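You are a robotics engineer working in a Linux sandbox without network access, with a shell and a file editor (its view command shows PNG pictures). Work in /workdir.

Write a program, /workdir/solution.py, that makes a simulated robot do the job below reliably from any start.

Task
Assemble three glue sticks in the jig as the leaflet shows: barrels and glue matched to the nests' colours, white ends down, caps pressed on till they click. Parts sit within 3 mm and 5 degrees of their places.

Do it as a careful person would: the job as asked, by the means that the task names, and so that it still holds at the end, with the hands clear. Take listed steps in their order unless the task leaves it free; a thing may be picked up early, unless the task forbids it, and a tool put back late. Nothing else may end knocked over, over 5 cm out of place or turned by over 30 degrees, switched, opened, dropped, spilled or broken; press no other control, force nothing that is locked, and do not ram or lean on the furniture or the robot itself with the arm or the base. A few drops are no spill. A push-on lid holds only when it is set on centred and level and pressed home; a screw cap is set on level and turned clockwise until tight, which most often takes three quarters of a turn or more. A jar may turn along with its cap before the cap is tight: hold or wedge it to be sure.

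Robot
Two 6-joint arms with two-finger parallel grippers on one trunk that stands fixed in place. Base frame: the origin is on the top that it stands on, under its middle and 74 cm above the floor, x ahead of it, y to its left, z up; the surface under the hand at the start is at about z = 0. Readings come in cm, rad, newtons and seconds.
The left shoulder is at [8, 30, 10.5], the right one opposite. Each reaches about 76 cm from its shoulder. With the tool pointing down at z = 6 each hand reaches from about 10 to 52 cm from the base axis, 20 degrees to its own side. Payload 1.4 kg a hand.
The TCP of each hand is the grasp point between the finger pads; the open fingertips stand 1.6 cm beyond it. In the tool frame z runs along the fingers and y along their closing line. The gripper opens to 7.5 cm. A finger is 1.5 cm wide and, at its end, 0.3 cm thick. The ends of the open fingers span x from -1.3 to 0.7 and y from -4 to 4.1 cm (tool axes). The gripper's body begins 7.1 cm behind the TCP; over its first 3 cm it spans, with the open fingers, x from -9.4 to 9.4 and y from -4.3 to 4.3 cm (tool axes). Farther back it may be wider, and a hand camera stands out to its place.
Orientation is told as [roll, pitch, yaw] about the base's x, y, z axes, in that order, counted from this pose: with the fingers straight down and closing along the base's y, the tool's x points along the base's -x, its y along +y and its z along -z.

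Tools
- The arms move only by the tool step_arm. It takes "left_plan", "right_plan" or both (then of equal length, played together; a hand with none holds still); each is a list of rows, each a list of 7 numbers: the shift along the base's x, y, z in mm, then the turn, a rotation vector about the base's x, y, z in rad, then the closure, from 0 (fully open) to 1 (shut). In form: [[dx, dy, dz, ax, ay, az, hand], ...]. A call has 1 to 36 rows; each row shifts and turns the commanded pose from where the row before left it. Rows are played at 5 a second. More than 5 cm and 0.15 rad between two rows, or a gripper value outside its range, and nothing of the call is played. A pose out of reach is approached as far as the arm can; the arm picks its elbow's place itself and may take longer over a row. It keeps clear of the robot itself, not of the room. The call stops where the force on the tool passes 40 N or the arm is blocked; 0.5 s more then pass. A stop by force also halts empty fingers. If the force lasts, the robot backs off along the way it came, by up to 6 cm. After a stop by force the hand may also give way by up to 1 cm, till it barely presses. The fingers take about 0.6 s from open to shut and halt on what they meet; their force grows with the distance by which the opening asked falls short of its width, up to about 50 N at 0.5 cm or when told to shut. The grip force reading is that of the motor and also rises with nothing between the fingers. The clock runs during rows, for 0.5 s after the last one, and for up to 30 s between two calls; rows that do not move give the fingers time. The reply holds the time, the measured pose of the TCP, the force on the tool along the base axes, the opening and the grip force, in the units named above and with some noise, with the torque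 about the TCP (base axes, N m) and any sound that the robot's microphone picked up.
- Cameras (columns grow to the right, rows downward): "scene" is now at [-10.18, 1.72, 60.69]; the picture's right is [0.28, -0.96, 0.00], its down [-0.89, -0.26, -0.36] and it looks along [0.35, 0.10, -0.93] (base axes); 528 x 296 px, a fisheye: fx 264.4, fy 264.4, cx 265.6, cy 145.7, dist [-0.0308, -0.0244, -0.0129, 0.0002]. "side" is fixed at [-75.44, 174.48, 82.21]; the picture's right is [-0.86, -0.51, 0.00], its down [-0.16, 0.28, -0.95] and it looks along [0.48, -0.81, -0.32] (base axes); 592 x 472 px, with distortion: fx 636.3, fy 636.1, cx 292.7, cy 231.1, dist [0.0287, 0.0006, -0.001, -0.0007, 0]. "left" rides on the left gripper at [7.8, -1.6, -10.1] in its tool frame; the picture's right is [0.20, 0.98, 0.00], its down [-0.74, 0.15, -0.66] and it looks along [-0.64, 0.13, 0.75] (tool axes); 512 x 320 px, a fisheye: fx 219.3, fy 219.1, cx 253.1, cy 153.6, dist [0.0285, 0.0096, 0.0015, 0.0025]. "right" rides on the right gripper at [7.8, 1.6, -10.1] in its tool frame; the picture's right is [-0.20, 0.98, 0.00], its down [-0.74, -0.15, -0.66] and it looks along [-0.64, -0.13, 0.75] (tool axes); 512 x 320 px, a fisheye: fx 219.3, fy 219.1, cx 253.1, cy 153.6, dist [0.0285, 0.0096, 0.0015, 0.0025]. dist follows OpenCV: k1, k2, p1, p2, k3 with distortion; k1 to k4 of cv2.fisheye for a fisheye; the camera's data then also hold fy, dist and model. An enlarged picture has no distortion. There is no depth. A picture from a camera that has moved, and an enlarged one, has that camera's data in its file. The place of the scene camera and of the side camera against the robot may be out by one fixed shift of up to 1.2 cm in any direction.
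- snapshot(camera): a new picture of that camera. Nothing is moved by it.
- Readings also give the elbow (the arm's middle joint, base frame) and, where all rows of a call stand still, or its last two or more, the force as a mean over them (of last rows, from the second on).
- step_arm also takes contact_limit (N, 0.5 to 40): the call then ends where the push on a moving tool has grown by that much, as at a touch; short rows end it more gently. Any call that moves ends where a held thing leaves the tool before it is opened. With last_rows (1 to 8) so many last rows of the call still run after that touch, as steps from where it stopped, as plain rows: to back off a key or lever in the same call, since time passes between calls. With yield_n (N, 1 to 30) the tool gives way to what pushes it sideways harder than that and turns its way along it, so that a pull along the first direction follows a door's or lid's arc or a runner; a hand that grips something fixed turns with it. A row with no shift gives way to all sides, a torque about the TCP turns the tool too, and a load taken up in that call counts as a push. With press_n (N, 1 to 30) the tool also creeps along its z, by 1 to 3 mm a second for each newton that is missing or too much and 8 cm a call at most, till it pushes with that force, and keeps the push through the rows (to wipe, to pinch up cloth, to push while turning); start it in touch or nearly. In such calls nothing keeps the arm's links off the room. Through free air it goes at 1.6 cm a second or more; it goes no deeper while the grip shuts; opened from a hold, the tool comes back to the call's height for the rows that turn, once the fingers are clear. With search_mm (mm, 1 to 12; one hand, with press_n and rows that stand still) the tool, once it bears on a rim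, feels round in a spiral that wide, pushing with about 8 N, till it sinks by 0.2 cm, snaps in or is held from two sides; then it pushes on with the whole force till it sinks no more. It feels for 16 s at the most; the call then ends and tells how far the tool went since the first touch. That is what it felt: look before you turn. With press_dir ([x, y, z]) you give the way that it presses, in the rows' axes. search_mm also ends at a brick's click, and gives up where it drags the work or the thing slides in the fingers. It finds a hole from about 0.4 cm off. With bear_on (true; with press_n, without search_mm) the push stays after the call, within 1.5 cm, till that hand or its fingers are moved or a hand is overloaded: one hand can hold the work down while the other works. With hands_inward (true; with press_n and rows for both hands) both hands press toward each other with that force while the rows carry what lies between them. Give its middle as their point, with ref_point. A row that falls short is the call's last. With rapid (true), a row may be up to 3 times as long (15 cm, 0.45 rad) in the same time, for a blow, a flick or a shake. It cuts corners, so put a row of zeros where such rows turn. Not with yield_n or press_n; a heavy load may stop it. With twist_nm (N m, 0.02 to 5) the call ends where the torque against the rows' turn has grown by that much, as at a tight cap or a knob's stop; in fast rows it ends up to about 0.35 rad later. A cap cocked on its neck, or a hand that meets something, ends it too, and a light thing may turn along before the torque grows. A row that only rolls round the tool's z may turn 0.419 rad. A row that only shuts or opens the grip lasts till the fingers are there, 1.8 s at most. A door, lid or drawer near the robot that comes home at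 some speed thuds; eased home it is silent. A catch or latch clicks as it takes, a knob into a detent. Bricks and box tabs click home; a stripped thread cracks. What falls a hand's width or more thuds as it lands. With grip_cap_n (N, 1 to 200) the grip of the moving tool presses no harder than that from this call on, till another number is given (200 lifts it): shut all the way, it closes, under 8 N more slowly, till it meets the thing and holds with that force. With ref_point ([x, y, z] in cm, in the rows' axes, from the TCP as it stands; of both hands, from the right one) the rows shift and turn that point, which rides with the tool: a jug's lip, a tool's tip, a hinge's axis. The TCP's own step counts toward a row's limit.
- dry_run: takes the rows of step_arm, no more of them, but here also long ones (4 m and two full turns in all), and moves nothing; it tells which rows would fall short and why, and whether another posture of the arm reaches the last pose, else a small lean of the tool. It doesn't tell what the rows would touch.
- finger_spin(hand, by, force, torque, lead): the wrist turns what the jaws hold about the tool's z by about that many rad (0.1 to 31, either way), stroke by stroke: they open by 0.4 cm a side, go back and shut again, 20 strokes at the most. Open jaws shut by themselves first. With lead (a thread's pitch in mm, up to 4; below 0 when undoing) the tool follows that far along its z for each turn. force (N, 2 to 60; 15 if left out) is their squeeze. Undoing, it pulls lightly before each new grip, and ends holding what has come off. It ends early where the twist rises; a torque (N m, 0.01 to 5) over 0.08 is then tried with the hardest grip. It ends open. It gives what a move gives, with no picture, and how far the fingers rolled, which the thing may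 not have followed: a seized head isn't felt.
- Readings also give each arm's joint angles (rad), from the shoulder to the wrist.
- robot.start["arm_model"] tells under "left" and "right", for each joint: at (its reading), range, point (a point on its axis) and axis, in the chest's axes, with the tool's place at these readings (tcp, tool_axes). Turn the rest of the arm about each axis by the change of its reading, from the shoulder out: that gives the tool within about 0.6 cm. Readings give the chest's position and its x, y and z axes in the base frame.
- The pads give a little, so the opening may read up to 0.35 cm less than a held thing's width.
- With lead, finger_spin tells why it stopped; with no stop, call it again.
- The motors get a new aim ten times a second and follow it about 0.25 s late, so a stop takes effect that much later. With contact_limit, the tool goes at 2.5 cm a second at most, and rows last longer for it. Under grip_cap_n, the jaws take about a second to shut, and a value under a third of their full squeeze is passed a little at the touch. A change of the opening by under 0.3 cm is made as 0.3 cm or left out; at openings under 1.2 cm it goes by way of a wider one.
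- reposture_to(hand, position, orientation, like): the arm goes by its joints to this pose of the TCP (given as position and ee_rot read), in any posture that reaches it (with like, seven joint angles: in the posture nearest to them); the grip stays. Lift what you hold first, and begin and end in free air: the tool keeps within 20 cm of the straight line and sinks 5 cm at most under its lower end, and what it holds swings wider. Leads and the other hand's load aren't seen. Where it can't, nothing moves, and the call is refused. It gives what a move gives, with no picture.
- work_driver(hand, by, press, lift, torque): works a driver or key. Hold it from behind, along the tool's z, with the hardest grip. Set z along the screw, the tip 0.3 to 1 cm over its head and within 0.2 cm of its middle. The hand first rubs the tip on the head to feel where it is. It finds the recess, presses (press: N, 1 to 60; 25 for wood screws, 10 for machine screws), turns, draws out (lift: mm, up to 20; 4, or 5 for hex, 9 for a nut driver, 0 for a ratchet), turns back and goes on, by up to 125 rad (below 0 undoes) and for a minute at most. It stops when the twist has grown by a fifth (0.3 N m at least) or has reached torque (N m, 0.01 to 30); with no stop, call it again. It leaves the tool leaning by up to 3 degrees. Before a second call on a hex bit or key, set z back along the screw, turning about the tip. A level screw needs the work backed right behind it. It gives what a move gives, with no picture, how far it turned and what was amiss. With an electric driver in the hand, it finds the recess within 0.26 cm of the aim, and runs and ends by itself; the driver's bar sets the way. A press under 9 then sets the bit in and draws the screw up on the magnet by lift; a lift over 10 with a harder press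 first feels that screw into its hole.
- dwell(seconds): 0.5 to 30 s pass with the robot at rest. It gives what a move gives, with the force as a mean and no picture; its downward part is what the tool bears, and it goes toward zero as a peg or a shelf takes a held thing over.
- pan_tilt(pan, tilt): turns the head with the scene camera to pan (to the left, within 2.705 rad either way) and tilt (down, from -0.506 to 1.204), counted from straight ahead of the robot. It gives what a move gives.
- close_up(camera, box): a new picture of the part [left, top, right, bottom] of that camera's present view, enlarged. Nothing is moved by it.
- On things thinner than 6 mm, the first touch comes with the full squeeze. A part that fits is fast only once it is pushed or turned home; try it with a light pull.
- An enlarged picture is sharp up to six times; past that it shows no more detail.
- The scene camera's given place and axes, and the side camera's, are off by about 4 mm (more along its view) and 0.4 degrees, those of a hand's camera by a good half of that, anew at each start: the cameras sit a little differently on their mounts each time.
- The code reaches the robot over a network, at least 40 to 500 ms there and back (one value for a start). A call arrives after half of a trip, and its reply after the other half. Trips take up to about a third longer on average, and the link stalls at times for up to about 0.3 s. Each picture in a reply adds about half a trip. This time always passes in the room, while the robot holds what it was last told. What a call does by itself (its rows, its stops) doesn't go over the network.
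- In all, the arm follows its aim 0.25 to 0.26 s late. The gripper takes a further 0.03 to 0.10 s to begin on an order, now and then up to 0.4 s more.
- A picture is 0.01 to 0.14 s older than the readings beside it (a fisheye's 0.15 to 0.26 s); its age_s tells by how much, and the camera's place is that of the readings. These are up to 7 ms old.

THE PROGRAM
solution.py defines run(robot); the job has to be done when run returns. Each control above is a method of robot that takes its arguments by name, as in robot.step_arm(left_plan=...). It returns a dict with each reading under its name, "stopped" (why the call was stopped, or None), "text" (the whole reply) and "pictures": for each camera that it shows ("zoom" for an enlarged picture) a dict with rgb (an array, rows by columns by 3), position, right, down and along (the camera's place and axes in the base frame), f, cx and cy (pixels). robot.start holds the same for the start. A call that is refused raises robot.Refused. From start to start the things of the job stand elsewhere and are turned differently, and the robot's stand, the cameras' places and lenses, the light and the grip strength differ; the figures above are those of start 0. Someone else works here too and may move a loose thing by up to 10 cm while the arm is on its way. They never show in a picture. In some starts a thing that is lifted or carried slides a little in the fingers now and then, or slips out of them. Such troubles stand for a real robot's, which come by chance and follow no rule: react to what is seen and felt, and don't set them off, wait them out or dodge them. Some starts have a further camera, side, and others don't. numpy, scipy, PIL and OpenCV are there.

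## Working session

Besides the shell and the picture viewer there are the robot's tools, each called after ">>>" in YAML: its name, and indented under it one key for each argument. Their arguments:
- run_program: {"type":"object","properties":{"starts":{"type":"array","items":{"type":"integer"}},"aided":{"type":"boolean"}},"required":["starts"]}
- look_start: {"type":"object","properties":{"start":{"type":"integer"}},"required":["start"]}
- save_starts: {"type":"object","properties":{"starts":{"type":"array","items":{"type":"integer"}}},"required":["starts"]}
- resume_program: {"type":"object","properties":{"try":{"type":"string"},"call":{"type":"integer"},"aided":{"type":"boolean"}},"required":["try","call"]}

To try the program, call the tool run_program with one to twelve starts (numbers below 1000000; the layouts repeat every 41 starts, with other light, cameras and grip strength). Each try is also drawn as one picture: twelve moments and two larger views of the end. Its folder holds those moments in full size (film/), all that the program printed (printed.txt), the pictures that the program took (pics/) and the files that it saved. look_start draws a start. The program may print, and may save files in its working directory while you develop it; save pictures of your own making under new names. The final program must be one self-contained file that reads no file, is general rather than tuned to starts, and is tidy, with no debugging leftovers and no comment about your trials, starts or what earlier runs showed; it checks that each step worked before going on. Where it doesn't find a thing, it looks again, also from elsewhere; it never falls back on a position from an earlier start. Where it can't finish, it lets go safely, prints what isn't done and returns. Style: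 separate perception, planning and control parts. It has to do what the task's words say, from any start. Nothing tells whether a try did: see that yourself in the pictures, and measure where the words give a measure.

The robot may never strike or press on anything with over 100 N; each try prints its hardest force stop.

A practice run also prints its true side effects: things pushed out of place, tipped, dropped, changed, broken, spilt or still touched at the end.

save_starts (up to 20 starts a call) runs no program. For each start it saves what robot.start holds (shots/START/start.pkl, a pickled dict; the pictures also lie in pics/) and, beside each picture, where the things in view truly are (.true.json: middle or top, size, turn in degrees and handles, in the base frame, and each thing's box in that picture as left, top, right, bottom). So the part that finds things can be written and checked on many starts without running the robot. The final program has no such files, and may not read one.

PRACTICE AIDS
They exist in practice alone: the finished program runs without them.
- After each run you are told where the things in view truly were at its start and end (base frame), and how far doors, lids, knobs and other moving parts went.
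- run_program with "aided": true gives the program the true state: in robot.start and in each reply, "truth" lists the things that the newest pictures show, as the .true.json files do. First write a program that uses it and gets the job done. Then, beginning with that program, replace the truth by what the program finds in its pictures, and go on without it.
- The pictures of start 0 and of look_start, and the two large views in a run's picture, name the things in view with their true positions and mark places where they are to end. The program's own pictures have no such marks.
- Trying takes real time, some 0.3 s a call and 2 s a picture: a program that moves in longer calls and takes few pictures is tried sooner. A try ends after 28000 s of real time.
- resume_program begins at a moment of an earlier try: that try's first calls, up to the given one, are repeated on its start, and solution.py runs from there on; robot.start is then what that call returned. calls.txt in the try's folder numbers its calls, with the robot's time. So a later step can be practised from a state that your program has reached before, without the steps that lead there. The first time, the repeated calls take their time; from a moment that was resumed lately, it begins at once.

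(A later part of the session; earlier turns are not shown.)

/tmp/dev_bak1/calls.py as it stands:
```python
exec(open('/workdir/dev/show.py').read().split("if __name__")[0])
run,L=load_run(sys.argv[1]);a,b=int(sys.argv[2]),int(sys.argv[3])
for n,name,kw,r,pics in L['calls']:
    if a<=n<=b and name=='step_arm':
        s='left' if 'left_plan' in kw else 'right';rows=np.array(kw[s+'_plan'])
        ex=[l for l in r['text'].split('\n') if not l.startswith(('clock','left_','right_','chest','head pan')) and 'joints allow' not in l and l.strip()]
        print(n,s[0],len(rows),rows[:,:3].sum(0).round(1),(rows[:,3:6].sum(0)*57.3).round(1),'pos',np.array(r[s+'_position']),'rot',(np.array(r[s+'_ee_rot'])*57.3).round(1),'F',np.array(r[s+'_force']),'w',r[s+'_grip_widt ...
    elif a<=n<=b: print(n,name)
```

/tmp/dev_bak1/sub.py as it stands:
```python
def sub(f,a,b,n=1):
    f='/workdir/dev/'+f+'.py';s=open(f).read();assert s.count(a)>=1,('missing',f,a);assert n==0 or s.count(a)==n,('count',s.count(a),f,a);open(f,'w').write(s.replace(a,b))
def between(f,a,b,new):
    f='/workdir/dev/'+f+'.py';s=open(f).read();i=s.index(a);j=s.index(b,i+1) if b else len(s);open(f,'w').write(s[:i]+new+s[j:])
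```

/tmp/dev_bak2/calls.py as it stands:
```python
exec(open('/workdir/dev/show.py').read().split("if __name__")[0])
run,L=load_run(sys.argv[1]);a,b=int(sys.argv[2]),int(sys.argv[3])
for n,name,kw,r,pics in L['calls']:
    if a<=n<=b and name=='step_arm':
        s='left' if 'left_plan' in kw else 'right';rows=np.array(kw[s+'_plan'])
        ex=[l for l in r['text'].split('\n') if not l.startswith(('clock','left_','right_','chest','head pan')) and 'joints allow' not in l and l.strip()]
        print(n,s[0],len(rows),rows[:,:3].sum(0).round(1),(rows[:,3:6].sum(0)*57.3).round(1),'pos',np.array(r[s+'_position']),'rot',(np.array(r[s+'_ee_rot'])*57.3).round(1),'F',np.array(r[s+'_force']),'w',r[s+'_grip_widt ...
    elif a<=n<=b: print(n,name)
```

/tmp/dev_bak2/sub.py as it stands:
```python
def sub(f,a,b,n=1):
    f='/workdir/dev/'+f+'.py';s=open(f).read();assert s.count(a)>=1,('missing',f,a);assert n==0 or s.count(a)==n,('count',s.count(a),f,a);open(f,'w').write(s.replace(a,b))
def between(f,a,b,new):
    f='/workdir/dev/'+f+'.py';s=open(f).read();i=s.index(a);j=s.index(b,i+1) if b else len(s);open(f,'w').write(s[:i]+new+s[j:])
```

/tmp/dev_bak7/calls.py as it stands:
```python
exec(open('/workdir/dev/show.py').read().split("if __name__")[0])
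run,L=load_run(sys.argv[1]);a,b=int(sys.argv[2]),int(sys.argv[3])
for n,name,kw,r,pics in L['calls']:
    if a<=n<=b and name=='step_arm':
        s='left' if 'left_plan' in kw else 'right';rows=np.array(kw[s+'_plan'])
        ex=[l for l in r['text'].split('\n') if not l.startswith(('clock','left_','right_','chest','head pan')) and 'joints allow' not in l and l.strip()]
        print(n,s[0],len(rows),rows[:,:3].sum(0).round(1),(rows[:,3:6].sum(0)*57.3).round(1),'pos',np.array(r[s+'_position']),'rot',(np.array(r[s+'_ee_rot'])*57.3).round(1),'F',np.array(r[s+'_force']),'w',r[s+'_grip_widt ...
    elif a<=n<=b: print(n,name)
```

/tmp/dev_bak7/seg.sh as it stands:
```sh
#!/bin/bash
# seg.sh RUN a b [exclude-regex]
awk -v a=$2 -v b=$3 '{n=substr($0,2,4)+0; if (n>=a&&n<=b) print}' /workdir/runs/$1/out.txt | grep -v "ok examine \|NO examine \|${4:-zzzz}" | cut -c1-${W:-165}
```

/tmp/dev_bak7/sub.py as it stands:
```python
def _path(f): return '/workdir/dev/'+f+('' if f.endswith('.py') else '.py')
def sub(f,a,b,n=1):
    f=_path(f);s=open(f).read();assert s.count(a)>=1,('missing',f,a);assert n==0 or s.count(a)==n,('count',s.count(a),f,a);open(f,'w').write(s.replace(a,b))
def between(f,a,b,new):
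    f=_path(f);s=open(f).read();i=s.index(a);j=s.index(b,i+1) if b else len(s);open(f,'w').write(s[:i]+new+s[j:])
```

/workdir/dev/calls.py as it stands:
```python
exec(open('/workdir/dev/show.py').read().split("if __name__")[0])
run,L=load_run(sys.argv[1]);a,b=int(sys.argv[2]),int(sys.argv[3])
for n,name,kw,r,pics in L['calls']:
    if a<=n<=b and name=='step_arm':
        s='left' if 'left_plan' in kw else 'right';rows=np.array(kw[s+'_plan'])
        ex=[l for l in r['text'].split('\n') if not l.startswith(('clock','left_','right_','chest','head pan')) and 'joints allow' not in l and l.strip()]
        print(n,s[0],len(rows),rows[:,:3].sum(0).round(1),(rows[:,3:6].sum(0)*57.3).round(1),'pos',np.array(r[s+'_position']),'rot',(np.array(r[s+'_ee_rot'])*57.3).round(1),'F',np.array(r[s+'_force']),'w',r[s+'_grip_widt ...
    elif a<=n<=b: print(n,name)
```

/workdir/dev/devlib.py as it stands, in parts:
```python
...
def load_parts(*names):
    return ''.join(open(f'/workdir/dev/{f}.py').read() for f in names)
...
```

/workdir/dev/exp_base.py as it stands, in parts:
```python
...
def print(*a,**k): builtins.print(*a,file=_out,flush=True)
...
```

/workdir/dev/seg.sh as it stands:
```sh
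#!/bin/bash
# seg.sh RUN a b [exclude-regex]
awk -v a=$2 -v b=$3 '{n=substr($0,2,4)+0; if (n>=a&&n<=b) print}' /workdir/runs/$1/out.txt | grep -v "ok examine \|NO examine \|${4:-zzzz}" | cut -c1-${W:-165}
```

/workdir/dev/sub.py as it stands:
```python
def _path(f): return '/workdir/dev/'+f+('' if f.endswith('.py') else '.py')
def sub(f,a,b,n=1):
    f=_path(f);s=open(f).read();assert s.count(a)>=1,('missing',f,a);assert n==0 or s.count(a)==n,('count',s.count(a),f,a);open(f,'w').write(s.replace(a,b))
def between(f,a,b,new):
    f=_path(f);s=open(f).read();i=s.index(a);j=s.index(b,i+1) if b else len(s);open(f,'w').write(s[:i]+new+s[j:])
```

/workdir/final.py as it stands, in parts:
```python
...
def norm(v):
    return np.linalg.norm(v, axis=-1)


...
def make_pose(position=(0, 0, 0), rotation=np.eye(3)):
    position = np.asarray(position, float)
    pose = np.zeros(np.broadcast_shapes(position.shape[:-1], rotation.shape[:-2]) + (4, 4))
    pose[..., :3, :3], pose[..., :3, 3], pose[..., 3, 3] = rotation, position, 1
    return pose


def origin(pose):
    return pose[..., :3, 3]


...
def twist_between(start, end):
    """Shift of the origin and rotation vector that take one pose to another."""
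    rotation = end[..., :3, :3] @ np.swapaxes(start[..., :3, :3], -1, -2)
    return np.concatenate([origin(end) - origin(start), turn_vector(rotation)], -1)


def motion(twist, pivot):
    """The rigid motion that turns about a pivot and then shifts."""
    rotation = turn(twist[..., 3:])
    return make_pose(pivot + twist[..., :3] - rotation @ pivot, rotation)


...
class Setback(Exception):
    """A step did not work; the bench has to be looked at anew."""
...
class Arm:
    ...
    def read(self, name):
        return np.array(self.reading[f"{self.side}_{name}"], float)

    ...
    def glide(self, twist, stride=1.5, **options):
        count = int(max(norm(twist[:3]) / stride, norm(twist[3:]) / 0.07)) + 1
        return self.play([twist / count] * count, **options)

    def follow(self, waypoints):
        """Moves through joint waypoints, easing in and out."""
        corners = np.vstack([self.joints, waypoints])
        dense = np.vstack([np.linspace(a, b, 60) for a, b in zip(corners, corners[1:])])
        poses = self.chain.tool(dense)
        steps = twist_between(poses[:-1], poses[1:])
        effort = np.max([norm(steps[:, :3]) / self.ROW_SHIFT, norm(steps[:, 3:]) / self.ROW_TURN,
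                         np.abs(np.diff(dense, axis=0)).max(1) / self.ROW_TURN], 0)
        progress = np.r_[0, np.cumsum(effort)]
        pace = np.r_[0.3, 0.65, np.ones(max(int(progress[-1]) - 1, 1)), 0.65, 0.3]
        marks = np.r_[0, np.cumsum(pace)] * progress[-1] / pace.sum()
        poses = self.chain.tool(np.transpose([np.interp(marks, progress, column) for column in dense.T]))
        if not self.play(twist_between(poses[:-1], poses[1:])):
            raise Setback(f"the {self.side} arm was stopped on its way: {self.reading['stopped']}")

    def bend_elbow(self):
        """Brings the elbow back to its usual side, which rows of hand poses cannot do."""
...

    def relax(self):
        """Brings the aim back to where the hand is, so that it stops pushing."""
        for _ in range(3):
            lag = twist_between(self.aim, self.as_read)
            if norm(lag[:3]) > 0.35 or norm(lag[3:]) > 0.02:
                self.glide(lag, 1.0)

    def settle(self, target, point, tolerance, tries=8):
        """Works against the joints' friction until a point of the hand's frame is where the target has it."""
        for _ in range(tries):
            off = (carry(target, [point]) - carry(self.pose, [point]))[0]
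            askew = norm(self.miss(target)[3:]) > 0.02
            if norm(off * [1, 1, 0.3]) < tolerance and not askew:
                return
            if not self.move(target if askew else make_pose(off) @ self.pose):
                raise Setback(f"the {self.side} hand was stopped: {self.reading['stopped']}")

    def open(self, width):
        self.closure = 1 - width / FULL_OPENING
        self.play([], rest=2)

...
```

```bash
cd /workdir; W=210 dev/seg.sh 024_start129 405 470; python3 dev/calls.py 024_start129 425 450
```

```text
[ 405   673]   ok sight cap None like 0.83 sup 0.79 n 77 d [-0.05 -0.01 -0.  ] 0.3deg centre [ 43.61 -18.03   1.42] tilt 1.1 true [44.6, -18.5, 1.9] 0
[ 407   676]     settle 1 calls, off mm [-0.12  0.27  0.34] 0.3deg
[ 410   680]   ok measure_grip cap None like 0.93 sup 0.85 n 69 d [-0.03  0.01  0.22] 0.4deg centre [ 43.63 -18.02   5.94] tilt 1.5 true [44.6, -18.5, 6.2] 1
[ 410   680] take right cap cost 0.8 w 3.47 gamma 15 in_tool [ 0.56 -0.02  2.01]
[ 412   685]   ok measure_grip cap None like 0.77 sup 0.96 n 75 d [-0.03  0.11 -0.01] 0.1deg centre [27.77  2.87 16.72] tilt 1.0 true [28.0, 2.5, 16.9] 1
[ 413   685]   ok measure_grip cap None like 0.73 sup 0.96 n 73 d [-0.05  0.03  0.02] 0.1deg centre [27.72  2.89 16.75] tilt 1.0 true [28.0, 2.5, 16.9] 1
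[ 413   685]   ok find_mouth filled barrel blue like 0.88 sup 0.91 n 177 d [-0.1   0.21  0.  ] 0.4deg centre [27.61  2.92  6.7 ] tilt 0.4 true [28.0, 2.5, 6.4] 0
[ 421   692]     settle 8 calls, off mm [0.46 0.63 0.66] 0.5deg
[ 422   692]   ok measure_grip cap None like 0.75 sup 0.94 n 75 d [ 0.1  -0.1  -0.03] 0.2deg centre [27.79  2.84 15.49] tilt 0.5 true [28.0, 2.5, 15.6] 1
[ 422   692]   ok find_mouth filled barrel blue like 0.81 sup 0.89 n 161 d [ 0.05 -0.01  0.02] 0.4deg centre [27.69  2.84  6.73] tilt 0.4 true [28.0, 2.5, 6.4] 0
[ 428   698]     settle 6 calls, off mm [-0.12 -0.14 -0.5 ] 0.5deg
[ 429   698]   ok measure_grip cap None like 0.65 sup 0.89 n 71 d [ 0.01  0.02 -0.  ] 0.0deg centre [27.71  2.81 13.52] tilt 0.5 true [28.0, 2.5, 13.6] 0
[ 429   698]   ok find_mouth filled barrel blue like 0.72 sup 0.94 n 98 d [-0.09  0.04  0.01] 0.3deg centre [27.63  2.82  6.73] tilt 0.3 true [28.0, 2.5, 6.4] 0
[ 429   698] line_up off [0.05 0.02 0.44] tilt 0.5 shift [-0.04  0.06  0.03] in_tool [ 0.5  -0.01  2.03]
[ 436   704] lower cap insert short 1.29 off [0.38 0.66 1.29] F [-0.5 -1.3 -1.6]
[ 441   710] rock foot [28.45  3.64 12.14]
[ 446   714] lower cap insert short 2.86 off [0.6  0.94 2.86] F [-0.5 -1.9 -1.1]
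[ 449   717]   ok measure_grip cap None like 0.75 sup 0.93 n 74 d [-0.01 -0.02 -0.01] 0.2deg centre [27.58  2.87 15.98] tilt 0.8 true [27.9, 2.5, 16.1] 1
[ 450   717]   ok measure_grip cap None like 0.73 sup 0.94 n 75 d [-0.01  0.01 -0.  ] 0.0deg centre [27.57  2.88 15.97] tilt 0.8 true [27.9, 2.5, 16.1] 1
[ 450   717]   ok find_mouth filled barrel blue like 0.83 sup 0.92 n 172 d [-0.07  0.06  0.  ] 0.4deg centre [27.58  2.82  6.73] tilt 0.4 true [28.0, 2.4, 6.4] 0
[ 458   724]     settle 8 calls, off mm [ 0.57 -0.85  0.04] 0.4deg
[ 459   724]   ok measure_grip cap None like 0.74 sup 0.90 n 72 d [-0.02  0.05 -0.02] 0.1deg centre [27.61  2.75 15.47] tilt 0.4 true [27.8, 2.4, 15.5] 1
[ 459   724]   ok find_mouth filled barrel blue like 0.81 sup 0.92 n 166 d [ 0.07 -0.07 -0.06] 0.5deg centre [27.64  2.67  6.68] tilt 0.5 true [28.0, 2.4, 6.4] 0
[ 462   727]     settle 3 calls, off mm [0.04 0.35 0.18] 0.3deg
[ 463   727]   ok measure_grip cap None like 0.67 sup 0.89 n 71 d [ 0.05 -0.02  0.01] 0.1deg centre [27.68  2.65 13.56] tilt 0.4 true [27.9, 2.4, 13.6] 1
[ 463   727]   ok find_mouth filled barrel blue like 0.71 sup 0.90 n 94 d [0.05 0.05 0.06] 0.2deg centre [27.69  2.66  6.73] tilt 0.2 true [28.0, 2.4, 6.4] 0
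[ 463   727] line_up off [-0.02 -0.    0.47] tilt 0.4 shift [ 0.02 -0.1   0.03] in_tool [ 0.49 -0.01  2.05]
425 r 1 [ 0.7 -0.5 -1.9] [-0. -0. -0.] pos [27.58  3.86 15.64] rot [  0.2 -19.9  56.2] F [ 0.3 -0.5  0.3] w 3.47 
426 r 1 [-0.6 -0.5 -1.4] [-0. -0. -0.] pos [27.58  3.77 15.47] rot [  0.2 -19.8  56.1] F [2.4 3.5 1.7] w 3.47 
427 r 1 [-0.6  0.4  0.2] [0. 0. 0.] pos [27.45  3.83 15.45] rot [  0.2 -19.7  56.3] F [1.8 1.4 0.8] w 3.47 
428 r 1 [ 0.7 -0.2  0.4] [-0. -0. -0.] pos [27.51  3.8  15.44] rot [  0.2 -19.7  56.2] F [0.5 0.9 0.7] w 3.47 
429 close_up
430 r 1 [-0.7  0.1 -4.4] [-0.1 -0.4 -0. ] pos [27.49  3.83 14.85] rot [ -0.1 -19.5  56.3] F [1.7 1.5 0.3] w 3.47 
431 r 1 [-0.4 -0.  -4.4] [ 0.3 -0.3 -0. ] pos [27.47  3.81 14.47] rot [  0.  -20.1  56.3] F [3.2 4.  2. ] w 3.47 
432 r 1 [-0.1  0.3 -4.5] [-0.3 -0.1 -0. ] pos [27.45  3.82 14.1 ] rot [ -0.2 -19.9  56.4] F [0.9 0.7 0.5] w 3.47 
433 r 2 [ 0.2  0.4 -6.4] [-0.  -0.1 -0. ] pos [27.45  3.9  13.47] rot [ -0.3 -19.9  56.4] F [1.  0.9 0.7] w 3.47 
434 r 1 [1.4 3.3 4.2] [0.5 0.7 0.9] pos [27.69  4.08 14.02] rot [  0.  -20.5  56.9] F [2.  2.8 0.9] w 3.47 
435 r 1 [2.4 1.8 5.5] [ 0.7 -0.1  0.6] pos [27.85  4.28 14.39] rot [  0.  -20.8  57.3] F [-3.4 -5.2 -2.8] w 3.47 
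436 r 1 [1.6 2.  3.7] [ 0.2 -0.2  0.4] pos [27.83  4.43 14.78] rot [  0.2 -20.8  57.9] F [-0.5 -1.3 -1.6] w 3.47 
437 r 1 [ 4.4 -1.1 -5.6] [-1.4 -0.1  0.2] pos [28.09  4.29 14.29] rot [ -0.3 -19.6  58.4] F [-1.5 -2.  -1. ] w 3.47 
438 r 12 [0. 0. 0.] [-0.  -0.1  0.2] pos [28.07  4.23 14.1 ] rot [ -0.1 -19.2  58.7] F [-1.3 -0.6 -1.7] w 3.47 
439 r 1 [-2.2  0.6  2.7] [-0.   0.9  1.1] pos [28.1   4.31 14.6 ] rot [  0.2 -19.5  59.1] F [-2.  -1.6 -1.5] w 3.47 
440 r 1 [0.3 0.8 5. ] [0.4 0.1 0.6] pos [28.11  4.37 15.04] rot [  0.4 -19.4  59.5] F [-2.7 -3.8 -3.4] w 3.47 
441 r 1 [0.1 0.6 4.4] [-0.   0.2  0.5] pos [28.3   4.58 15.51] rot [  0.6 -19.9  60.1] F [1.7 3.7 1.4] w 3.47 
442 r 3 [-8.5 -7.8 -4.5] [-0.5 -0.9 -0.1] pos [27.53  3.88 14.92] rot [  0.2 -19.3  60.5] F [3.3 3.2 2.2] w 3.47 
443 r 1 [-0.7 -0.6 -4.3] [ 0.1 -0.9 -0.1] pos [27.46  3.84 14.98] rot [ -0.7 -20.9  60.5] F [3.2 3.8 4.9] w 3.47 
444 r 1 [2.8 3.1 8.2] [1.2 0.2 0.8] pos [27.69  4.01 15.39] rot [ -0.5 -21.4  60.8] F [-1.5 -1.7 -2.1] w 3.47 
445 r 1 [2.3 1.7 4.1] [ 0.5 -0.1  0.3] pos [27.79  4.35 15.92] rot [ -0.4 -22.   61.6] F [2.7 4.5 2.6] w 3.47 
446 r 1 [1.  3.4 5.3] [ 0.6 -0.2  0.8] pos [28.    4.59 16.4 ] rot [ -0.2 -22.7  62.3] F [-0.5 -1.9 -1.1] w 3.47 
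447 r 1 [-0.2 -0.3 10.8] [-0.  0. -0.] pos [28.01  4.54 17.5 ] rot [ -0.2 -22.9  62.3] F [-1.  -1.7 -1.4] w 3.47 
448 r 5 [-6.4 -8.6  4.2] [-2.7  1.6 -6.1] pos [27.34  3.79 17.89] rot [  0.4 -19.7  56.3] F [-1.7 -3.  -1.9] w 3.47 
449 close_up
450 close_up
```

```bash
cd /workdir; cat dev/joints.py dev/track.py; python3 dev/joints.py 024_start129 425 446; tail -5 runs/024_start129/out.txt | cut -c1-200
```

```text
import pickle,sys,numpy as np
np.set_printoptions(precision=2,suppress=True,linewidth=200)
L=pickle.load(open(f'/workdir/runs/{sys.argv[1]}/log.pkl','rb'));a,b=int(sys.argv[2]),int(sys.argv[3])
for n,name,kw,r,pics in L['calls']:
    if a<=n<=b and name=='step_arm':
        s='left' if 'left_plan' in kw else 'right';J=np.array(r[s+'_joint angles'])[[0,1,3,4,5,6]]
        print(n,s[0],len(kw[s+'_plan']),J,np.array(r[s+'_position']),'F',np.array(r[s+'_force']).round(),str(r['stopped'])[:70])
# python3 dev/track.py RUN name a b : true places of a thing over the calls
import pickle,sys,glob
L=pickle.load(open(glob.glob('/workdir/runs/'+sys.argv[1])[0]+'/log.pkl','rb'));last=None
for n,name,kw,r,pics in L['calls']:
    if int(sys.argv[3])<=n<=int(sys.argv[4]) and r.get('truth'):
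        t=[(t['centre'],t['tilt'],t.get('yaw',t.get('turn'))) for t in r['truth'] if sys.argv[2] in t['name']]
        if t!=last: print(n,r.get('clock'),name,t);last=t
425 r 1 [1.   0.36 1.27 1.16 1.57 0.02] [27.58  3.86 15.64] F [ 0. -0.  0.] None
426 r 1 [1.   0.36 1.28 1.16 1.57 0.02] [27.58  3.77 15.47] F [2. 4. 2.] None
427 r 1 [1.   0.36 1.28 1.16 1.58 0.02] [27.45  3.83 15.45] F [2. 1. 1.] None
428 r 1 [1.   0.36 1.28 1.16 1.57 0.02] [27.51  3.8  15.44] F [0. 1. 1.] None
430 r 1 [1.   0.36 1.3  1.14 1.58 0.02] [27.49  3.83 14.85] F [2. 2. 0.] None
431 r 1 [1.   0.35 1.34 1.11 1.58 0.02] [27.47  3.81 14.47] F [3. 4. 2.] None
432 r 1 [1.01 0.35 1.35 1.1  1.58 0.02] [27.45  3.82 14.1 ] F [1. 1. 0.] None
433 r 2 [1.01 0.35 1.38 1.07 1.58 0.02] [27.45  3.9  13.47] F [1. 1. 1.] None
434 r 1 [1.   0.35 1.35 1.08 1.57 0.01] [27.69  4.08 14.02] F [2. 3. 1.] None
435 r 1 [1.   0.36 1.33 1.09 1.57 0.  ] [27.85  4.28 14.39] F [-3. -5. -3.] None
436 r 1 [ 1.    0.36  1.31  1.11  1.56 -0.01] [27.83  4.43 14.78] F [-0. -1. -2.] None
437 r 1 [ 1.    0.38  1.29  1.12  1.57 -0.02] [28.09  4.29 14.29] F [-2. -2. -1.] None
438 r 12 [ 1.    0.39  1.29  1.13  1.57 -0.02] [28.07  4.23 14.1 ] F [-1. -1. -2.] None
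439 r 1 [ 1.    0.39  1.27  1.14  1.55 -0.03] [28.1   4.31 14.6 ] F [-2. -2. -2.] None
440 r 1 [ 0.99  0.4   1.24  1.16  1.55 -0.04] [28.11  4.37 15.04] F [-3. -4. -3.] None
441 r 1 [ 0.99  0.4   1.22  1.18  1.54 -0.05] [28.3   4.58 15.51] F [2. 4. 1.] None
442 r 3 [ 1.    0.36  1.29  1.15  1.55 -0.05] [27.53  3.88 14.92] F [3. 3. 2.] None
443 r 1 [ 1.01  0.33  1.34  1.1   1.57 -0.04] [27.46  3.84 14.98] F [3. 4. 5.] None
444 r 1 [ 1.    0.34  1.32  1.11  1.56 -0.05] [27.69  4.01 15.39] F [-2. -2. -2.] None
445 r 1 [ 1.    0.34  1.29  1.13  1.55 -0.07] [27.79  4.35 15.92] F [3. 4. 3.] None
446 r 1 [ 1.    0.35  1.26  1.13  1.54 -0.08] [28.    4.59 16.4 ] F [-0. -2. -1.] None
[1341  1763]    >> step_arm heard: snap
[1342  1764] press True foot [27.74  2.88  9.91] Fmax 13.9 F [-1.3 -0.2 -0.4]
[1345  1767]   ok seen_in_seat cap None like 0.76 sup 0.69 n 61 d [ 0.07 -0.04 -0.01] 0.4deg centre [27.76  2.7  11.49] tilt 0.4 true [28.0, 2.5, 11.5] 0
[1346  1771] place cap blue
[1350  1776] PRINT All three glue sticks are assembled.
```

```bash
cd /workdir; cat dev/devlib.py | head -30; cat > dev/t_aim.py <<'E'
exec(open('/workdir/dev/devlib.py').read());exec(load_parts('p1_base'))
import glob,re
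np.set_printoptions(precision=2,suppress=True,linewidth=200)
def rd(r,s): return make_pose(r[s+'_position'],Rotation.from_euler('xyz',r[s+'_ee_rot']).as_matrix()@np.diag([-1.,1,-1]))
for run in sorted(glob.glob('/workdir/runs/'+sys.argv[1]+'*')):
    L=pickle.load(open(run+'/log.pkl','rb'));aim={s:rd(L['start'],s) for s in('left','right')}
    marks={int(l[1:5]) for l in open(run+'/out.txt') if '] line_up off' in l};out=[];last=None;stops=[]
    for n,name,kw,r,pics in L['calls']:
        if name=='step_arm':
            s=last='left' if 'left_plan' in kw else 'right'
            for row in np.array(kw[s+'_plan']): aim[s]=motion(np.r_[row[:3]/10,row[3:6]],origin(aim[s]))@aim[s]
            if r['stopped'] or 'out of reach' in r['text']: aim[s]=rd(r,s);out.append(f"<{s[0]} {n} {str(r['stopped'])[:14]}>")
            R=r
        if n in marks:
            t=twist_between(aim[last],rd(R,last));out.append(f"{last[0]}({t[0]:.1f},{t[1]:.1f},{t[2]:.1f};{np.degrees(norm(t[3:])):.1f})")
    print(run.split('/')[-1],' '.join(out))
E
python3 dev/t_aim.py 022; python3 dev/t_aim.py 024_start129
```

```text
import pickle,json,glob,time,sys,os
def load_parts(*names):
    return ''.join(open(f'/workdir/dev/{f}.py').read() for f in names)
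def overlay(view,items,blinds=(),size=None,text=''):
    im=np.ascontiguousarray(np.clip(view.image,0,255).astype(np.uint8)[:,:,::-1])
    for model,pose,col in items:
        e=model.edges(pose,view.eye);vis=e.facing&view.shows(e.points,blinds)
        for p in view.project(e.points)[vis]: cv2.circle(im,(int(p[0]*16),int(p[1]*16)),16,col,-1,cv2.LINE_AA,4)
    if size:
        s=size/max(im.shape[:2]);im=cv2.resize(im,None,fx=s,fy=s,interpolation=cv2.INTER_AREA)
        out=np.zeros((size,size,3),np.uint8);out[:im.shape[0],:im.shape[1]]=im[:size,:size];im=out
    for k,t in enumerate(text.split('\n')): cv2.putText(im,t,(3,13+14*k),0,0.45,(0,0,255),1,cv2.LINE_AA)
    return im
def sheet(ims,n,path='/workdir/view/m.png'):
    ims=list(ims)
    while len(ims)%n: ims.append(ims[0]*0)
    cv2.imwrite(path,np.vstack([np.hstack(ims[i:i+n]) for i in range(0,len(ims),n)]))
def truth(i):
    T={}
    for f in glob.glob(f'/workdir/shots/{i%41}/pics/*.true.json'):
        for t in json.load(open(f))['things']: T[(t['name'],tuple(t['centre']))]=t
    return list(T.values())
022_start100 l(-0.1,0.1,-0.4;0.6) l(-0.2,0.2,0.0;0.2) l(-0.3,0.2,-0.2;0.4) l(-0.4,0.3,-0.5;1.0) l(-0.2,0.3,-0.2;1.1) l(-0.4,0.4,-0.3;0.7) r(-0.1,0.1,0.0;0.5) r(-0.1,0.1,-0.2;0.4) l(-0.1,0.1,-0.2;0.6)
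022_start101 r(-0.0,-0.1,-0.3;0.6) l(-0.1,-0.0,-0.1;0.4) l(0.0,-0.0,0.1;0.4) l(-0.1,0.0,-0.0;0.5) l(-0.2,-0.0,-0.2;0.4) l(-0.3,-0.1,-0.1;0.7) l(-0.1,-0.1,0.1;0.2) l(-0.1,0.0,0.0;0.6) l(-0.1,0.1,0.0;0.2)
022_start103 l(-0.0,0.0,-0.0;0.3) l(-0.0,0.0,-0.4;0.4) <l 125 stopped in row> l(-0.1,0.0,-0.4;0.5) r(0.1,-0.0,-0.3;0.5) r(0.1,-0.1,-0.2;0.7) r(-0.0,-0.3,-0.2;0.5) r(-0.1,-0.1,-0.2;0.6) r(0.1,-0.0,-0.3;0.8) r(0.1,-0.1,-0.1;0.6)
022_start104 l(-0.1,0.2,-0.3;0.6) l(-0.1,-0.0,-0.0;0.2) l(-0.1,-0.1,-0.1;0.4) l(-0.2,-0.0,-0.4;0.8) l(-0.3,0.2,-0.5;0.7) l(-0.2,0.0,-0.2;0.7) r(-0.1,0.0,0.1;0.3) r(-0.1,0.0,0.1;0.3) r(-0.2,0.1,-0.2;0.5)
022_start107 l(0.1,0.1,-0.1;0.7) l(0.0,0.0,0.1;0.3) l(0.2,0.1,0.3;0.6) l(0.1,0.1,-0.1;1.1) l(-0.0,0.1,-0.1;1.1) l(-0.1,-0.1,-0.1;0.6) r(-0.0,0.0,-0.3;0.3) l(-0.0,0.1,0.0;0.7) l(0.0,-0.1,0.1;0.5)
022_start108 l(0.2,0.1,0.1;0.2) l(0.0,-0.0,-0.0;0.4) l(0.1,-0.0,-0.1;0.5) l(-0.1,0.2,-0.4;0.5) l(0.1,0.1,-0.4;0.6) l(0.0,0.1,-0.3;0.6) r(-0.1,0.1,-0.2;0.5) r(-0.1,0.0,-0.3;0.9) l(0.0,0.2,-0.3;0.4)
022_start109 <l 36 stopped in row> l(0.1,-0.1,-0.1;0.2) r(-0.0,-0.0,-0.3;0.8) l(-0.0,-0.1,-0.2;0.2) l(-0.2,0.0,-0.3;0.1) r(0.2,-0.1,-0.6;1.5) l(-0.2,-0.0,-0.1;0.7) r(0.1,0.1,-0.1;0.6) l(-0.2,-0.0,-0.1;0.3) r(0.2,0.1,-0.1;0.3)
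022_start110 l(-0.0,-0.0,-0.1;0.6) l(-0.0,-0.2,-0.1;0.4) l(0.1,0.1,0.1;0.5) l(0.2,0.0,-0.0;0.7) r(-0.1,-0.2,-0.2;0.7) <r 256 stopped in row> l(0.0,-0.0,-0.4;0.5) r(0.0,-0.0,0.1;0.4) r(-0.1,0.1,0.0;0.3) r(-0.1,-0.5,-0.6;4.3)
022_start112 l(-0.2,0.1,0.1;0.4) l(-0.1,0.1,-0.2;0.6) l(-0.0,0.0,0.0;0.5) l(-0.0,0.1,-0.2;0.4) l(-0.0,0.2,-0.1;0.4) l(-0.2,0.2,-0.2;0.5) r(-0.0,-0.1,-0.3;0.3) l(0.1,0.1,-0.0;0.5) l(-0.0,0.1,-0.0;0.5)
022_start114 l(0.2,0.0,-0.1;0.2) l(0.1,0.1,-0.6;0.7) r(0.1,-0.1,-0.1;0.5) l(0.0,0.0,-0.5;0.7) l(0.1,0.1,-0.4;0.6) l(0.1,0.1,-0.5;0.6) r(-0.1,0.2,-0.3;0.4) r(0.1,-0.0,-0.3;0.6) l(0.2,-0.0,-0.4;0.3)
024_start129 <l 39 dropped on pur> l(-0.2,0.2,-0.5;0.5) r(-0.0,0.2,-0.0;0.3) l(-0.2,0.1,-0.4;0.4) <l 217 dropped on pur> l(0.0,-0.1,-0.2;0.9) <l 270 stopped in row> <l 287 dropped on pur> l(0.2,-0.0,0.4;0.8) r(-0.2,0.1,-0.5;1.4) <r 392 dropped on pur> r(0.1,0.3,0.4;0.9) r(0.0,0.4,0.1;1.0) r(0.1,0.4,0.2;1.1) r(0.2,0.3,0.2;1.2) r(0.2,0.3,0.1;0.7) r(-0.0,0.4,0.1;1.0) r(0.0,0.4,0.6;1.3) r(0.1,0.4,0.3;1.3) <r 754 None> r(-0.7,-0.8,-0.7;3.2) r(-0.7,-0.8,-0.8;3.4) l(0.0,-0.0,0.1;0.6) r(-0.5,-0.6,-0.4;3.0) r(-0.6,-0.7,-0.4;3.0) r(-0.6,-0.8,-0.2;2.9) r(-0.6,-0.7,-0.3;3.1) r(-0.4,-0.9,-0.4;2.8) r(-0.6,-0.8,-0.4;2.9) r(-0.5,-0.6,-0.3;3.0) r(-0.6,-0.8,-0.5;2.9)
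```

```bash
cd /workdir; cat > dev/t_aim2.py <<'E'
exec(open('/workdir/dev/devlib.py').read());exec(load_parts('p1_base'))
import glob,re
np.set_printoptions(precision=2,suppress=True,linewidth=200)
def rd(r,s): return make_pose(r[s+'_position'],Rotation.from_euler('xyz',r[s+'_ee_rot']).as_matrix()@np.diag([-1.,1,-1]))
res={}
for mode in ('none','travel','small'):
  out=[]
  for run in sorted(glob.glob('/workdir/runs/02[234]*')):
    L=pickle.load(open(run+'/log.pkl','rb'));aim={s:rd(L['start'],s) for s in('left','right')}
    marks={int(l[1:5]) for l in open(run+'/out.txt') if '] line_up off' in l};last=None
    for n,name,kw,r,pics in L['calls']:
        if name=='step_arm':
            s=last='left' if 'left_plan' in kw else 'right';rows=np.array(kw[s+'_plan'])
            for row in rows: aim[s]=motion(np.r_[row[:3]/10,row[3:6]],origin(aim[s]))@aim[s]
            if r['stopped'] or 'out of reach' in r['text']: aim[s]=rd(r,s)
            easing=len(rows)>=5 and norm(rows[-1,:6])<0.6*norm(rows[-2,:6])
            if mode=='travel' and easing: aim[s]=rd(r,s)
            R=r
        if n in marks:
            if mode=='small': pass
            t=twist_between(aim[last],rd(R,last));out.append(np.r_[t[:3],norm(t[:3]),np.degrees(norm(t[3:]))])
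  out=np.array(out);print(mode,len(out),'\n',np.percentile(out,[1,10,50,90,99],axis=0))
  if mode=='travel':break
E
python3 dev/t_aim2.py
```

```text
none 219 
 [[-0.67 -0.8  -0.9   0.05  0.17]
 [-0.37 -0.19 -0.5   0.12  0.28]
 [-0.05  0.02 -0.17  0.32  0.6 ]
 [ 0.13  0.24  0.12  0.69  1.34]
 [ 0.21  0.4   0.41  1.19  3.19]]
travel 219 
 [[-0.39 -0.29 -0.75  0.07  0.13]
 [-0.23 -0.15 -0.5   0.14  0.29]
 [-0.1   0.04 -0.19  0.31  0.56]
 [ 0.08  0.24  0.1   0.56  0.99]
 [ 0.24  0.41  0.41  0.8   1.92]]
```

```bash
cd /workdir; W=260 dev/seg.sh 024_start129 750 757 | head; python3 dev/calls.py 024_start129 751 757 | cut -c1-200; echo; grep -n "press\|>>" runs/022_start110/out.txt | cut -c1-220 | tail -8; grep -h ">>" runs/02[234]*/out.txt | grep -v "heard: snap\|dropped on" | sed 's/^\[[^]]*\] *//; s/[0-9.-]\+/N/g' | cut -c1-150 | sort | uniq -c | sort -rn | head -30
```

```text
[ 750   995] PRINT Setback: the cap does not go in
[ 754   999]    >> step_arm right hand out of reach, approached as far as the arm can: row 4 (row 4: joint 4 at its end (1 is at the shoulder); short by 0.7 cm and 0.0 rad)
[ 756  1003]   ok measure_grip cap None like 0.59 sup 0.87 n 69 d [-0.02  0.02  0.01] 0.1deg centre [ 43.35 -18.97   5.84] tilt 4.8 true [44.0, -19.4, 6.1] 4
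751 r 1 [1.4 2.7 6.7] [ 0.7 -0.2  0.7] pos [28.04  5.1  18.49] rot [ -0.4 -22.2  67.4] F [-3.  -4.8 -3.3] w 3.44 
752 r 1 [0.7 2.9 6.1] [ 0.7 -0.2  0.6] pos [28.07  5.33 19.17] rot [ -0.4 -23.   68.3] F [-2.7 -5.3 -4. ] w 3.44 
753 r 1 [0.3 2.3 6.8] [ 0.8 -0.3  0.9] pos [28.27  5.51 19.66] rot [ -0.4 -23.5  68.8] F [-4.  -4.8 -4.5] w 3.44 
754 r 4 [-1.2 -2.  48.9] [-0.  0.  0.] pos [28.66  6.2  24.24] rot [ -1.  -26.4  69.2] F [-2.6 -3.4 -4.3] w 3.44 right hand out of reach, approached as far as the arm can: r
755 r 14 [ 162.5 -241.8 -161.3] [-9.6  2.1 -6.6] pos [ 44.26 -18.94   7.48] rot [ -1.8 -13.4  62.8] F [2.3 0.8 0.4] w 3.44 
756 close_up
757 r 3 [  8.5   9.5 -34.5] [ 2.5 -2.6  0.1] pos [ 45.2  -17.99   4.49] rot [ -3.5 -17.1  63.7] F [-2.3 -0.8  0.4] w 3.44 

162:[ 256   379]    >> step_arm heard: thud | stopped in row 18 (right hand): the held thing left the tool; the commanded pose is now the measured one
164:[ 257   382]    >> step_arm heard: thud
211:[ 337   497]    >> step_arm heard: snap
212:[ 338   498] press True foot [ 28.27 -12.64   9.84] Fmax 17.7 F [-2.5 -2.5 -1.3]
234:[ 387   555]    >> step_arm heard: snap
235:[ 389   558] press True foot [27.91 -5.38  9.97] Fmax 23.7 F [ 0.   0.2 -1.2]
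258:[ 437   616]    >> step_arm heard: snap
259:[ 440   621] press True foot [27.81  1.96  9.75] Fmax 24.7 F [2.9 5.6 3.2]
    214 >> step_arm stops so far: N, the hardest at N N
     40 >> step_arm heard: thud
     34 >> step_arm stops so far: N
     25 >> step_arm stops so far: N | stopped in row N (left hand): the arm was blocked; the commanded pose is now the measured one
     20 >> step_arm left hand out of reach, approached as far as the arm can: row N (row N: joint N at its end (N is at the shoulder); short by N cm and N rad
     14 >> step_arm stops so far: N, the hardest at N N | stopped in row N (left hand): the arm was blocked; the commanded pose is now the measured one
      8 >> step_arm right hand out of reach, approached as far as the arm can: row N (row N: the arm can't take that pose from this posture; short by N cm and
      6 >> step_arm stopped in row N (right hand): the force on the tool changed by as much as was asked (hand on the robot's body); the commanded pose now li
      6 >> step_arm heard: thud, thud
      5 >> step_arm left hand out of reach, approached as far as the arm can: row N (row N: the arm would meet the robot's body; short by N cm and N rad)
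      4 >> step_arm left hand out of reach, approached as far as the arm can: row N (row N: the arm can't take that pose from this posture; short by N cm and 
      3 >> step_arm stops so far: N, the hardest at N N | stopped in row N (left hand): the arm was blocked (hand on something outside); the commanded pose is
      3 >> step_arm stopped in row N (right hand): the held thing left the tool; the commanded pose is now the measured one
      3 >> step_arm stopped in row N (left hand): the held thing left the tool; the commanded pose is now the measured one
      2 >> step_arm stops so far: N, the hardest at N N | stopped in row N (right hand): the force on the tool passed its limit at N N (the readings are from 
      2 >> step_arm stops so far: N, the hardest at N N | stopped in row N (right hand): the arm was blocked; the commanded pose is now the measured one
      2 >> step_arm heard: thud | stops so far: N, the hardest at N N
      2 >> pan_tilt stops so far: N, the hardest at N N
      1 >> step_arm stops so far: N, the hardest at N N | stopped in row N (left hand): the force on the tool passed its limit at N N (the readings are from a
      1 >> step_arm stopped in row N (left hand): the force on the tool changed by as much as was asked; the commanded pose now lies on the row's line, as far
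      1 >> step_arm right hand out of reach, approached as far as the arm can: row N (row N: joint N at its end (N is at the shoulder); short by N cm and N ra
      1 >> step_arm heard: thud | stopped in row N (right hand): the held thing left the tool; the commanded pose is now the measured one
      1 >> step_arm heard: thud | stopped in row N (left hand): the held thing left the tool; the commanded pose is now the measured one
```

```bash
cd /workdir; python3 - <<'E'
exec(open('/workdir/dev/sub.py').read())
sub('p4_ctrl','''            raise Setback(f"the {self.side} arm was stopped on its way: {self.reading['stopped']}")
''','''            raise Setback(f"the {self.side} arm was stopped on its way: {self.reading['stopped']}")
        self.aim = self.as_read
''')
between('p4_ctrl','    def relax(self):','    def settle(','''    def relax(self):
        """Brings the aim back to where the hand is, for as long as that eases a push."""
        before = np.inf
        while True:
            lag = twist_between(self.aim, self.as_read)
            strain = max(norm(lag[:3]) / 0.35, norm(lag[3:]) / 0.02)
            if not 1 < strain < 0.6 * before:
                return
            self.glide(lag, 1.0)
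            before = strain

''')
E
W=200 dev/seg.sh 024_start126 715 830 "end open"
```

```text
[ 716  1322] survey leaflet [45.53 21.71  3.9 ] spots 8 cap [26.4 16.9  2. ]; cap [ 30.4 -14.4   1.7]
[ 721  1330] survey leaflet [45.53 21.71  3.9 ] spots 8 cap [26.4 16.9  2. ]; cap [ 30.4 -14.4   1.7]
[ 724  1342] choose_transfer cap [ 30.39 -14.42   1.75] right cost 2.5 stage (array([ 20.25, -17.26,   1.8 ]), array([0., 1., 0.]), 0.25)
[ 727  1366]   ok sight cap None like 0.72 sup 0.82 n 80 d [-0.62 -0.3  -0.46] 1.1deg centre [ 29.75 -14.74   1.29] tilt 178.6 true [30.0, -14.7, 1.9] 180
[ 728  1368]     settle 1 calls, off mm [-0.44  0.22 -0.91] 0.2deg
[ 729  1368]   ok sight cap None like 0.72 sup 0.81 n 79 d [ 0.02 -0.1   0.  ] 0.1deg centre [ 29.77 -14.85   1.29] tilt 178.5 true [30.0, -14.7, 1.9] 180
[ 734  1374]     settle 4 calls, off mm [-6.72 -1.46 -5.98] 1.8deg
[ 737  1382]   NO measure_grip cap None like 0.75 sup 0.40 n 22 d [0.44 0.33 0.65] 1.3deg centre [ 28.91 -15.14   5.64] tilt 173.1 true [29.0, -14.6, 6.0] 177
[ 738  1382]   NO measure_grip cap None like 0.82 sup 0.41 n 29 d [-1.   -1.53  1.12] 9.8deg centre [ 27.34 -17.17   6.15] tilt 164.9 true [27.1, -17.5, 6.8] 103
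[ 739  1382]   ok measure_grip cap None like 0.77 sup 0.54 n 31 d [0.64 0.61 0.31] 11.1deg centre [ 28.96 -15.05   5.34] tilt 163.6 true [29.0, -14.6, 6.0] 177
[ 740  1382]   ok measure_grip cap None like 0.71 sup 0.59 n 50 d [-0.1  -0.16 -0.11] 6.2deg centre [ 28.77 -15.32   5.29] tilt 157.3 true [29.0, -14.6, 6.0] 177
[ 741  1382]   ok measure_grip cap None like 0.83 sup 0.51 n 50 d [-1.43 -1.87  0.7 ] 1.7deg centre [ 27.31 -17.22   6.  ] tilt 155.6 true [27.1, -17.5, 6.8] 103
[ 741  1382] take right cap cost 2.5 w 3.73 gamma 116 in_tool [-0.05 -0.13 -2.15]
[ 741  1382] set_down raised the cap cannot be brought there with this grip
[ 741  1382] PRINT Setback: the cap cannot be brought there with this grip
[ 745  1389] set_down raised the cap cannot be brought there with this grip
[ 745  1389] set_down raised the cap cannot be brought there with this grip
[ 745  1389] set_down raised the cap cannot be brought there with this grip
[ 745  1389] set_down raised the cap cannot be brought there with this grip
[ 745  1389] set_down raised the cap cannot be brought there with this grip
[ 745  1389] set_down raised the cap cannot be brought there with this grip
[ 745  1389] set_down raised the cap cannot be brought there with this grip
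[ 745  1389] set_down raised the cap cannot be brought there with this grip
[ 745  1389] set_down raised the cap cannot be brought there with this grip
[ 745  1389] set_down raised the cap cannot be brought there with this grip
[ 745  1389] set_down raised the cap cannot be brought there with this grip
[ 745  1389] set_down raised the cap cannot be brought there with this grip
[ 745  1389] set_down raised the cap cannot be brought there with this grip
[ 745  1389] set_down raised the cap cannot be brought there with this grip
[ 745  1389] set_down raised the cap cannot be brought there with this grip
[ 745  1389] set_down raised the cap cannot be brought there with this grip
[ 745  1389] set_down raised the cap cannot be brought there with this grip
[ 745  1389] set_down raised the cap cannot be brought there with this grip
[ 745  1389] set_down raised the cap cannot be brought there with this grip
[ 745  1389] set_down raised the cap cannot be brought there with this grip
[ 745  1389] set_down raised the cap cannot be brought there with this grip
[ 745  1389] set_down raised the cap cannot be brought there with this grip
[ 745  1389] set_down raised the cap cannot be brought there with this grip
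[ 745  1389] set_down raised the cap cannot be brought there with this grip
[ 745  1389] set_down raised the cap cannot be brought there with this grip
[ 745  1389] set_down raised the cap cannot be brought there with this grip
[ 745  1389] set_down raised the cap cannot be brought there with this grip
[ 745  1389] set_down raised the cap cannot be brought there with this grip
[ 745  1389] set_down raised the cap cannot be brought there with this grip
[ 745  1389] set_down raised the cap cannot be brought there with this grip
[ 745  1389] set_down raised the cap cannot be brought there with this grip
[ 745  1389] set_down raised the cap cannot be brought there with this grip
[ 745  1389] set_down raised the cap cannot be brought there with this grip
[ 745  1389] set_down raised the cap cannot be brought there with this grip
[ 745  1389] set_down raised the cap cannot be brought there with this grip
[ 745  1389] set_down raised the cap cannot be brought there with this grip
[ 745  1389] set_down raised the cap cannot be brought there with this grip
[ 758  1402] lower cap set down short 3.44 off [0.28 0.1  3.44] F [-1.2 -1.1 -1. ]
[ 763  1409]   NO seen_in_seat cap None like 0.17 sup 0.22 n 20 d [-0.07 -0.02 -0.51] 0.3deg centre [28.16 27.68 10.99] tilt 0.3 true [28.0, 20.0, 11.5] 0
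[ 763  1409] check_seat cap yellow
[ 768  1409] survey leaflet [45.53 21.71  3.9 ] spots 9 cap [26.4 16.9  2. ]; cap [ 26.9 -18.4   1.9]; blue core [ 32.9 -10.7   1.6]
[ 768  1409] choose_transfer cap [ 26.85 -18.39   1.89] right cost 8.0 stage None
[ 771  1441]   ok sight cap None like 0.81 sup 0.87 n 85 d [-0.73 -0.5  -0.59] 1.6deg centre [ 26.15 -18.86   1.3 ] tilt 89.9 true [26.4, -18.4, 2.2] 90
[ 773  1443]     settle 2 calls, off mm [ 0.05 -0.1  -1.69] 1.1deg
[ 774  1443]   ok sight cap None like 0.82 sup 0.87 n 85 d [-0.01 -0.1   0.26] 0.3deg centre [ 26.13 -18.96   1.55] tilt 90.2 true [26.4, -18.4, 2.2] 90
[ 779  1449]     settle 4 calls, off mm [-1.05  4.94 11.7 ] 2.8deg
[ 782  1458] take raised the fingers do not get hold of the cap
[ 782  1458] PRINT Setback: the fingers do not get hold of the cap
[ 787  1465]   NO seen_in_seat cap None like 0.16 sup 0.22 n 20 d [-0.07 -0.03 -0.54] 0.3deg centre [28.16 27.66 10.96] tilt 0.3 true [28.0, 20.0, 11.5] 0
[ 787  1465] check_seat cap yellow
[ 792  1465] survey leaflet [45.53 21.71  3.9 ] spots 11 cap [26.4 16.9  2. ]; cap [ 26.2 -20.7   2.1]; blue core [ 32.1 -11.8   1.5]
[ 792  1465] choose_transfer cap [ 26.17 -20.67   2.13] right cost 6.2 stage None
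[ 795  1494]   ok sight cap None like 0.90 sup 0.77 n 75 d [-0.67 -0.66 -0.49] 2.4deg centre [ 25.49 -21.35   1.58] tilt 89.2 true [25.8, -20.8, 2.2] 90
[ 796  1495]     settle 1 calls, off mm [-1.06 -0.24  0.54] 0.1deg
[ 797  1495]   ok sight cap None like 0.89 sup 0.83 n 81 d [ 0.12 -0.03 -0.1 ] 0.3deg centre [ 25.61 -21.39   1.49] tilt 89.2 true [25.8, -20.8, 2.2] 90
[ 802  1501]    >> step_arm stops so far: 1, the hardest at 40 N | stopped in row 2 (right hand): the force on the tool passed its limit at 40 N (the readings are from after the stop); the commanded p
[ 802  1501] take raised the right hand was stopped: stopped in row 2 (right hand): the force on the tool passed its limit at 40 N (the readings are from after the stop); the commanded pose is now the
[ 802  1501] PRINT Setback: the right hand was stopped: stopped in row 2 (right hand): the force on the tool passed its limit at 40 N (the readings are from after the stop); the commanded pose is now 
[ 803  1503]    >> step_arm stops so far: 1, the hardest at 40 N
[ 804  1508]    >> step_arm stops so far: 1, the hardest at 40 N
[ 806  1508]   NO seen_in_seat cap None like 0.14 sup 0.24 n 21 d [-0.07 -0.03 -0.52] 0.3deg centre [28.17 27.66 10.98] tilt 0.3 true [28.0, 20.0, 11.5] 0
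[ 806  1508] check_seat cap yellow
[ 810  1508] survey leaflet [45.53 21.71  3.9 ] spots 11 cap [26.4 16.9  2. ]; blue core [ 32.1 -11.8   1.5]; cap [ 26.1 -20.6   2. ]
[ 810  1508] choose_transfer cap [ 26.11 -20.63   2.02] right cost 7.8 stage None
[ 811  1526]    >> step_arm stops so far: 1, the hardest at 40 N
[ 812  1531]    >> step_arm stops so far: 1, the hardest at 40 N
[ 813  1531]   ok sight cap None like 0.84 sup 0.78 n 76 d [-0.59 -0.7  -0.62] 1.4deg centre [ 25.54 -21.3    1.42] tilt 88.3 true [25.8, -20.7, 2.2] 90
[ 814  1532]    >> step_arm stops so far: 1, the hardest at 40 N
[ 815  1533]    >> step_arm stops so far: 1, the hardest at 40 N
[ 815  1533]     settle 2 calls, off mm [-1.49 -0.39 -0.53] 0.5deg
[ 816  1533]   ok sight cap None like 0.90 sup 0.92 n 90 d [-0.03  0.02  0.05] 1.9deg centre [ 25.5  -21.29   1.43] tilt 90.1 true [25.8, -20.7, 2.2] 90
[ 817  1535]    >> step_arm stops so far: 1, the hardest at 40 N
[ 818  1536]    >> step_arm stops so far: 1, the hardest at 40 N
[ 819  1537]    >> step_arm stops so far: 1, the hardest at 40 N
[ 820  1538]    >> step_arm stops so far: 2, the hardest at 40 N | stopped in row 2 (right hand): the force on the tool passed its limit at 40 N (the readings are from after the stop); the commanded p
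[ 820  1538] take raised the right hand was stopped: stopped in row 2 (right hand): the force on the tool passed its limit at 40 N (the readings are from after the stop); the commanded pose is now the
[ 820  1538] PRINT Setback: the right hand was stopped: stopped in row 2 (right hand): the force on the tool passed its limit at 40 N (the readings are from after the stop); the commanded pose is now 
[ 821  1540]    >> step_arm stops so far: 2, the hardest at 40 N
[ 822  1545]    >> step_arm stops so far: 2, the hardest at 40 N
[ 824  1545]   NO seen_in_seat cap None like 0.14 sup 0.23 n 20 d [-0.07 -0.01 -0.51] 0.4deg centre [28.16 27.68 10.99] tilt 0.4 true [28.0, 20.0, 11.5] 0
[ 824  1545] check_seat cap yellow
[ 829  1545] survey leaflet [45.53 21.71  3.9 ] spots 13 cap [26.4 16.9  2. ]; cap [ 24.9 -19.    2. ]
[ 830  1557]    >> pan_tilt stops so far: 2, the hardest at 40 N
```

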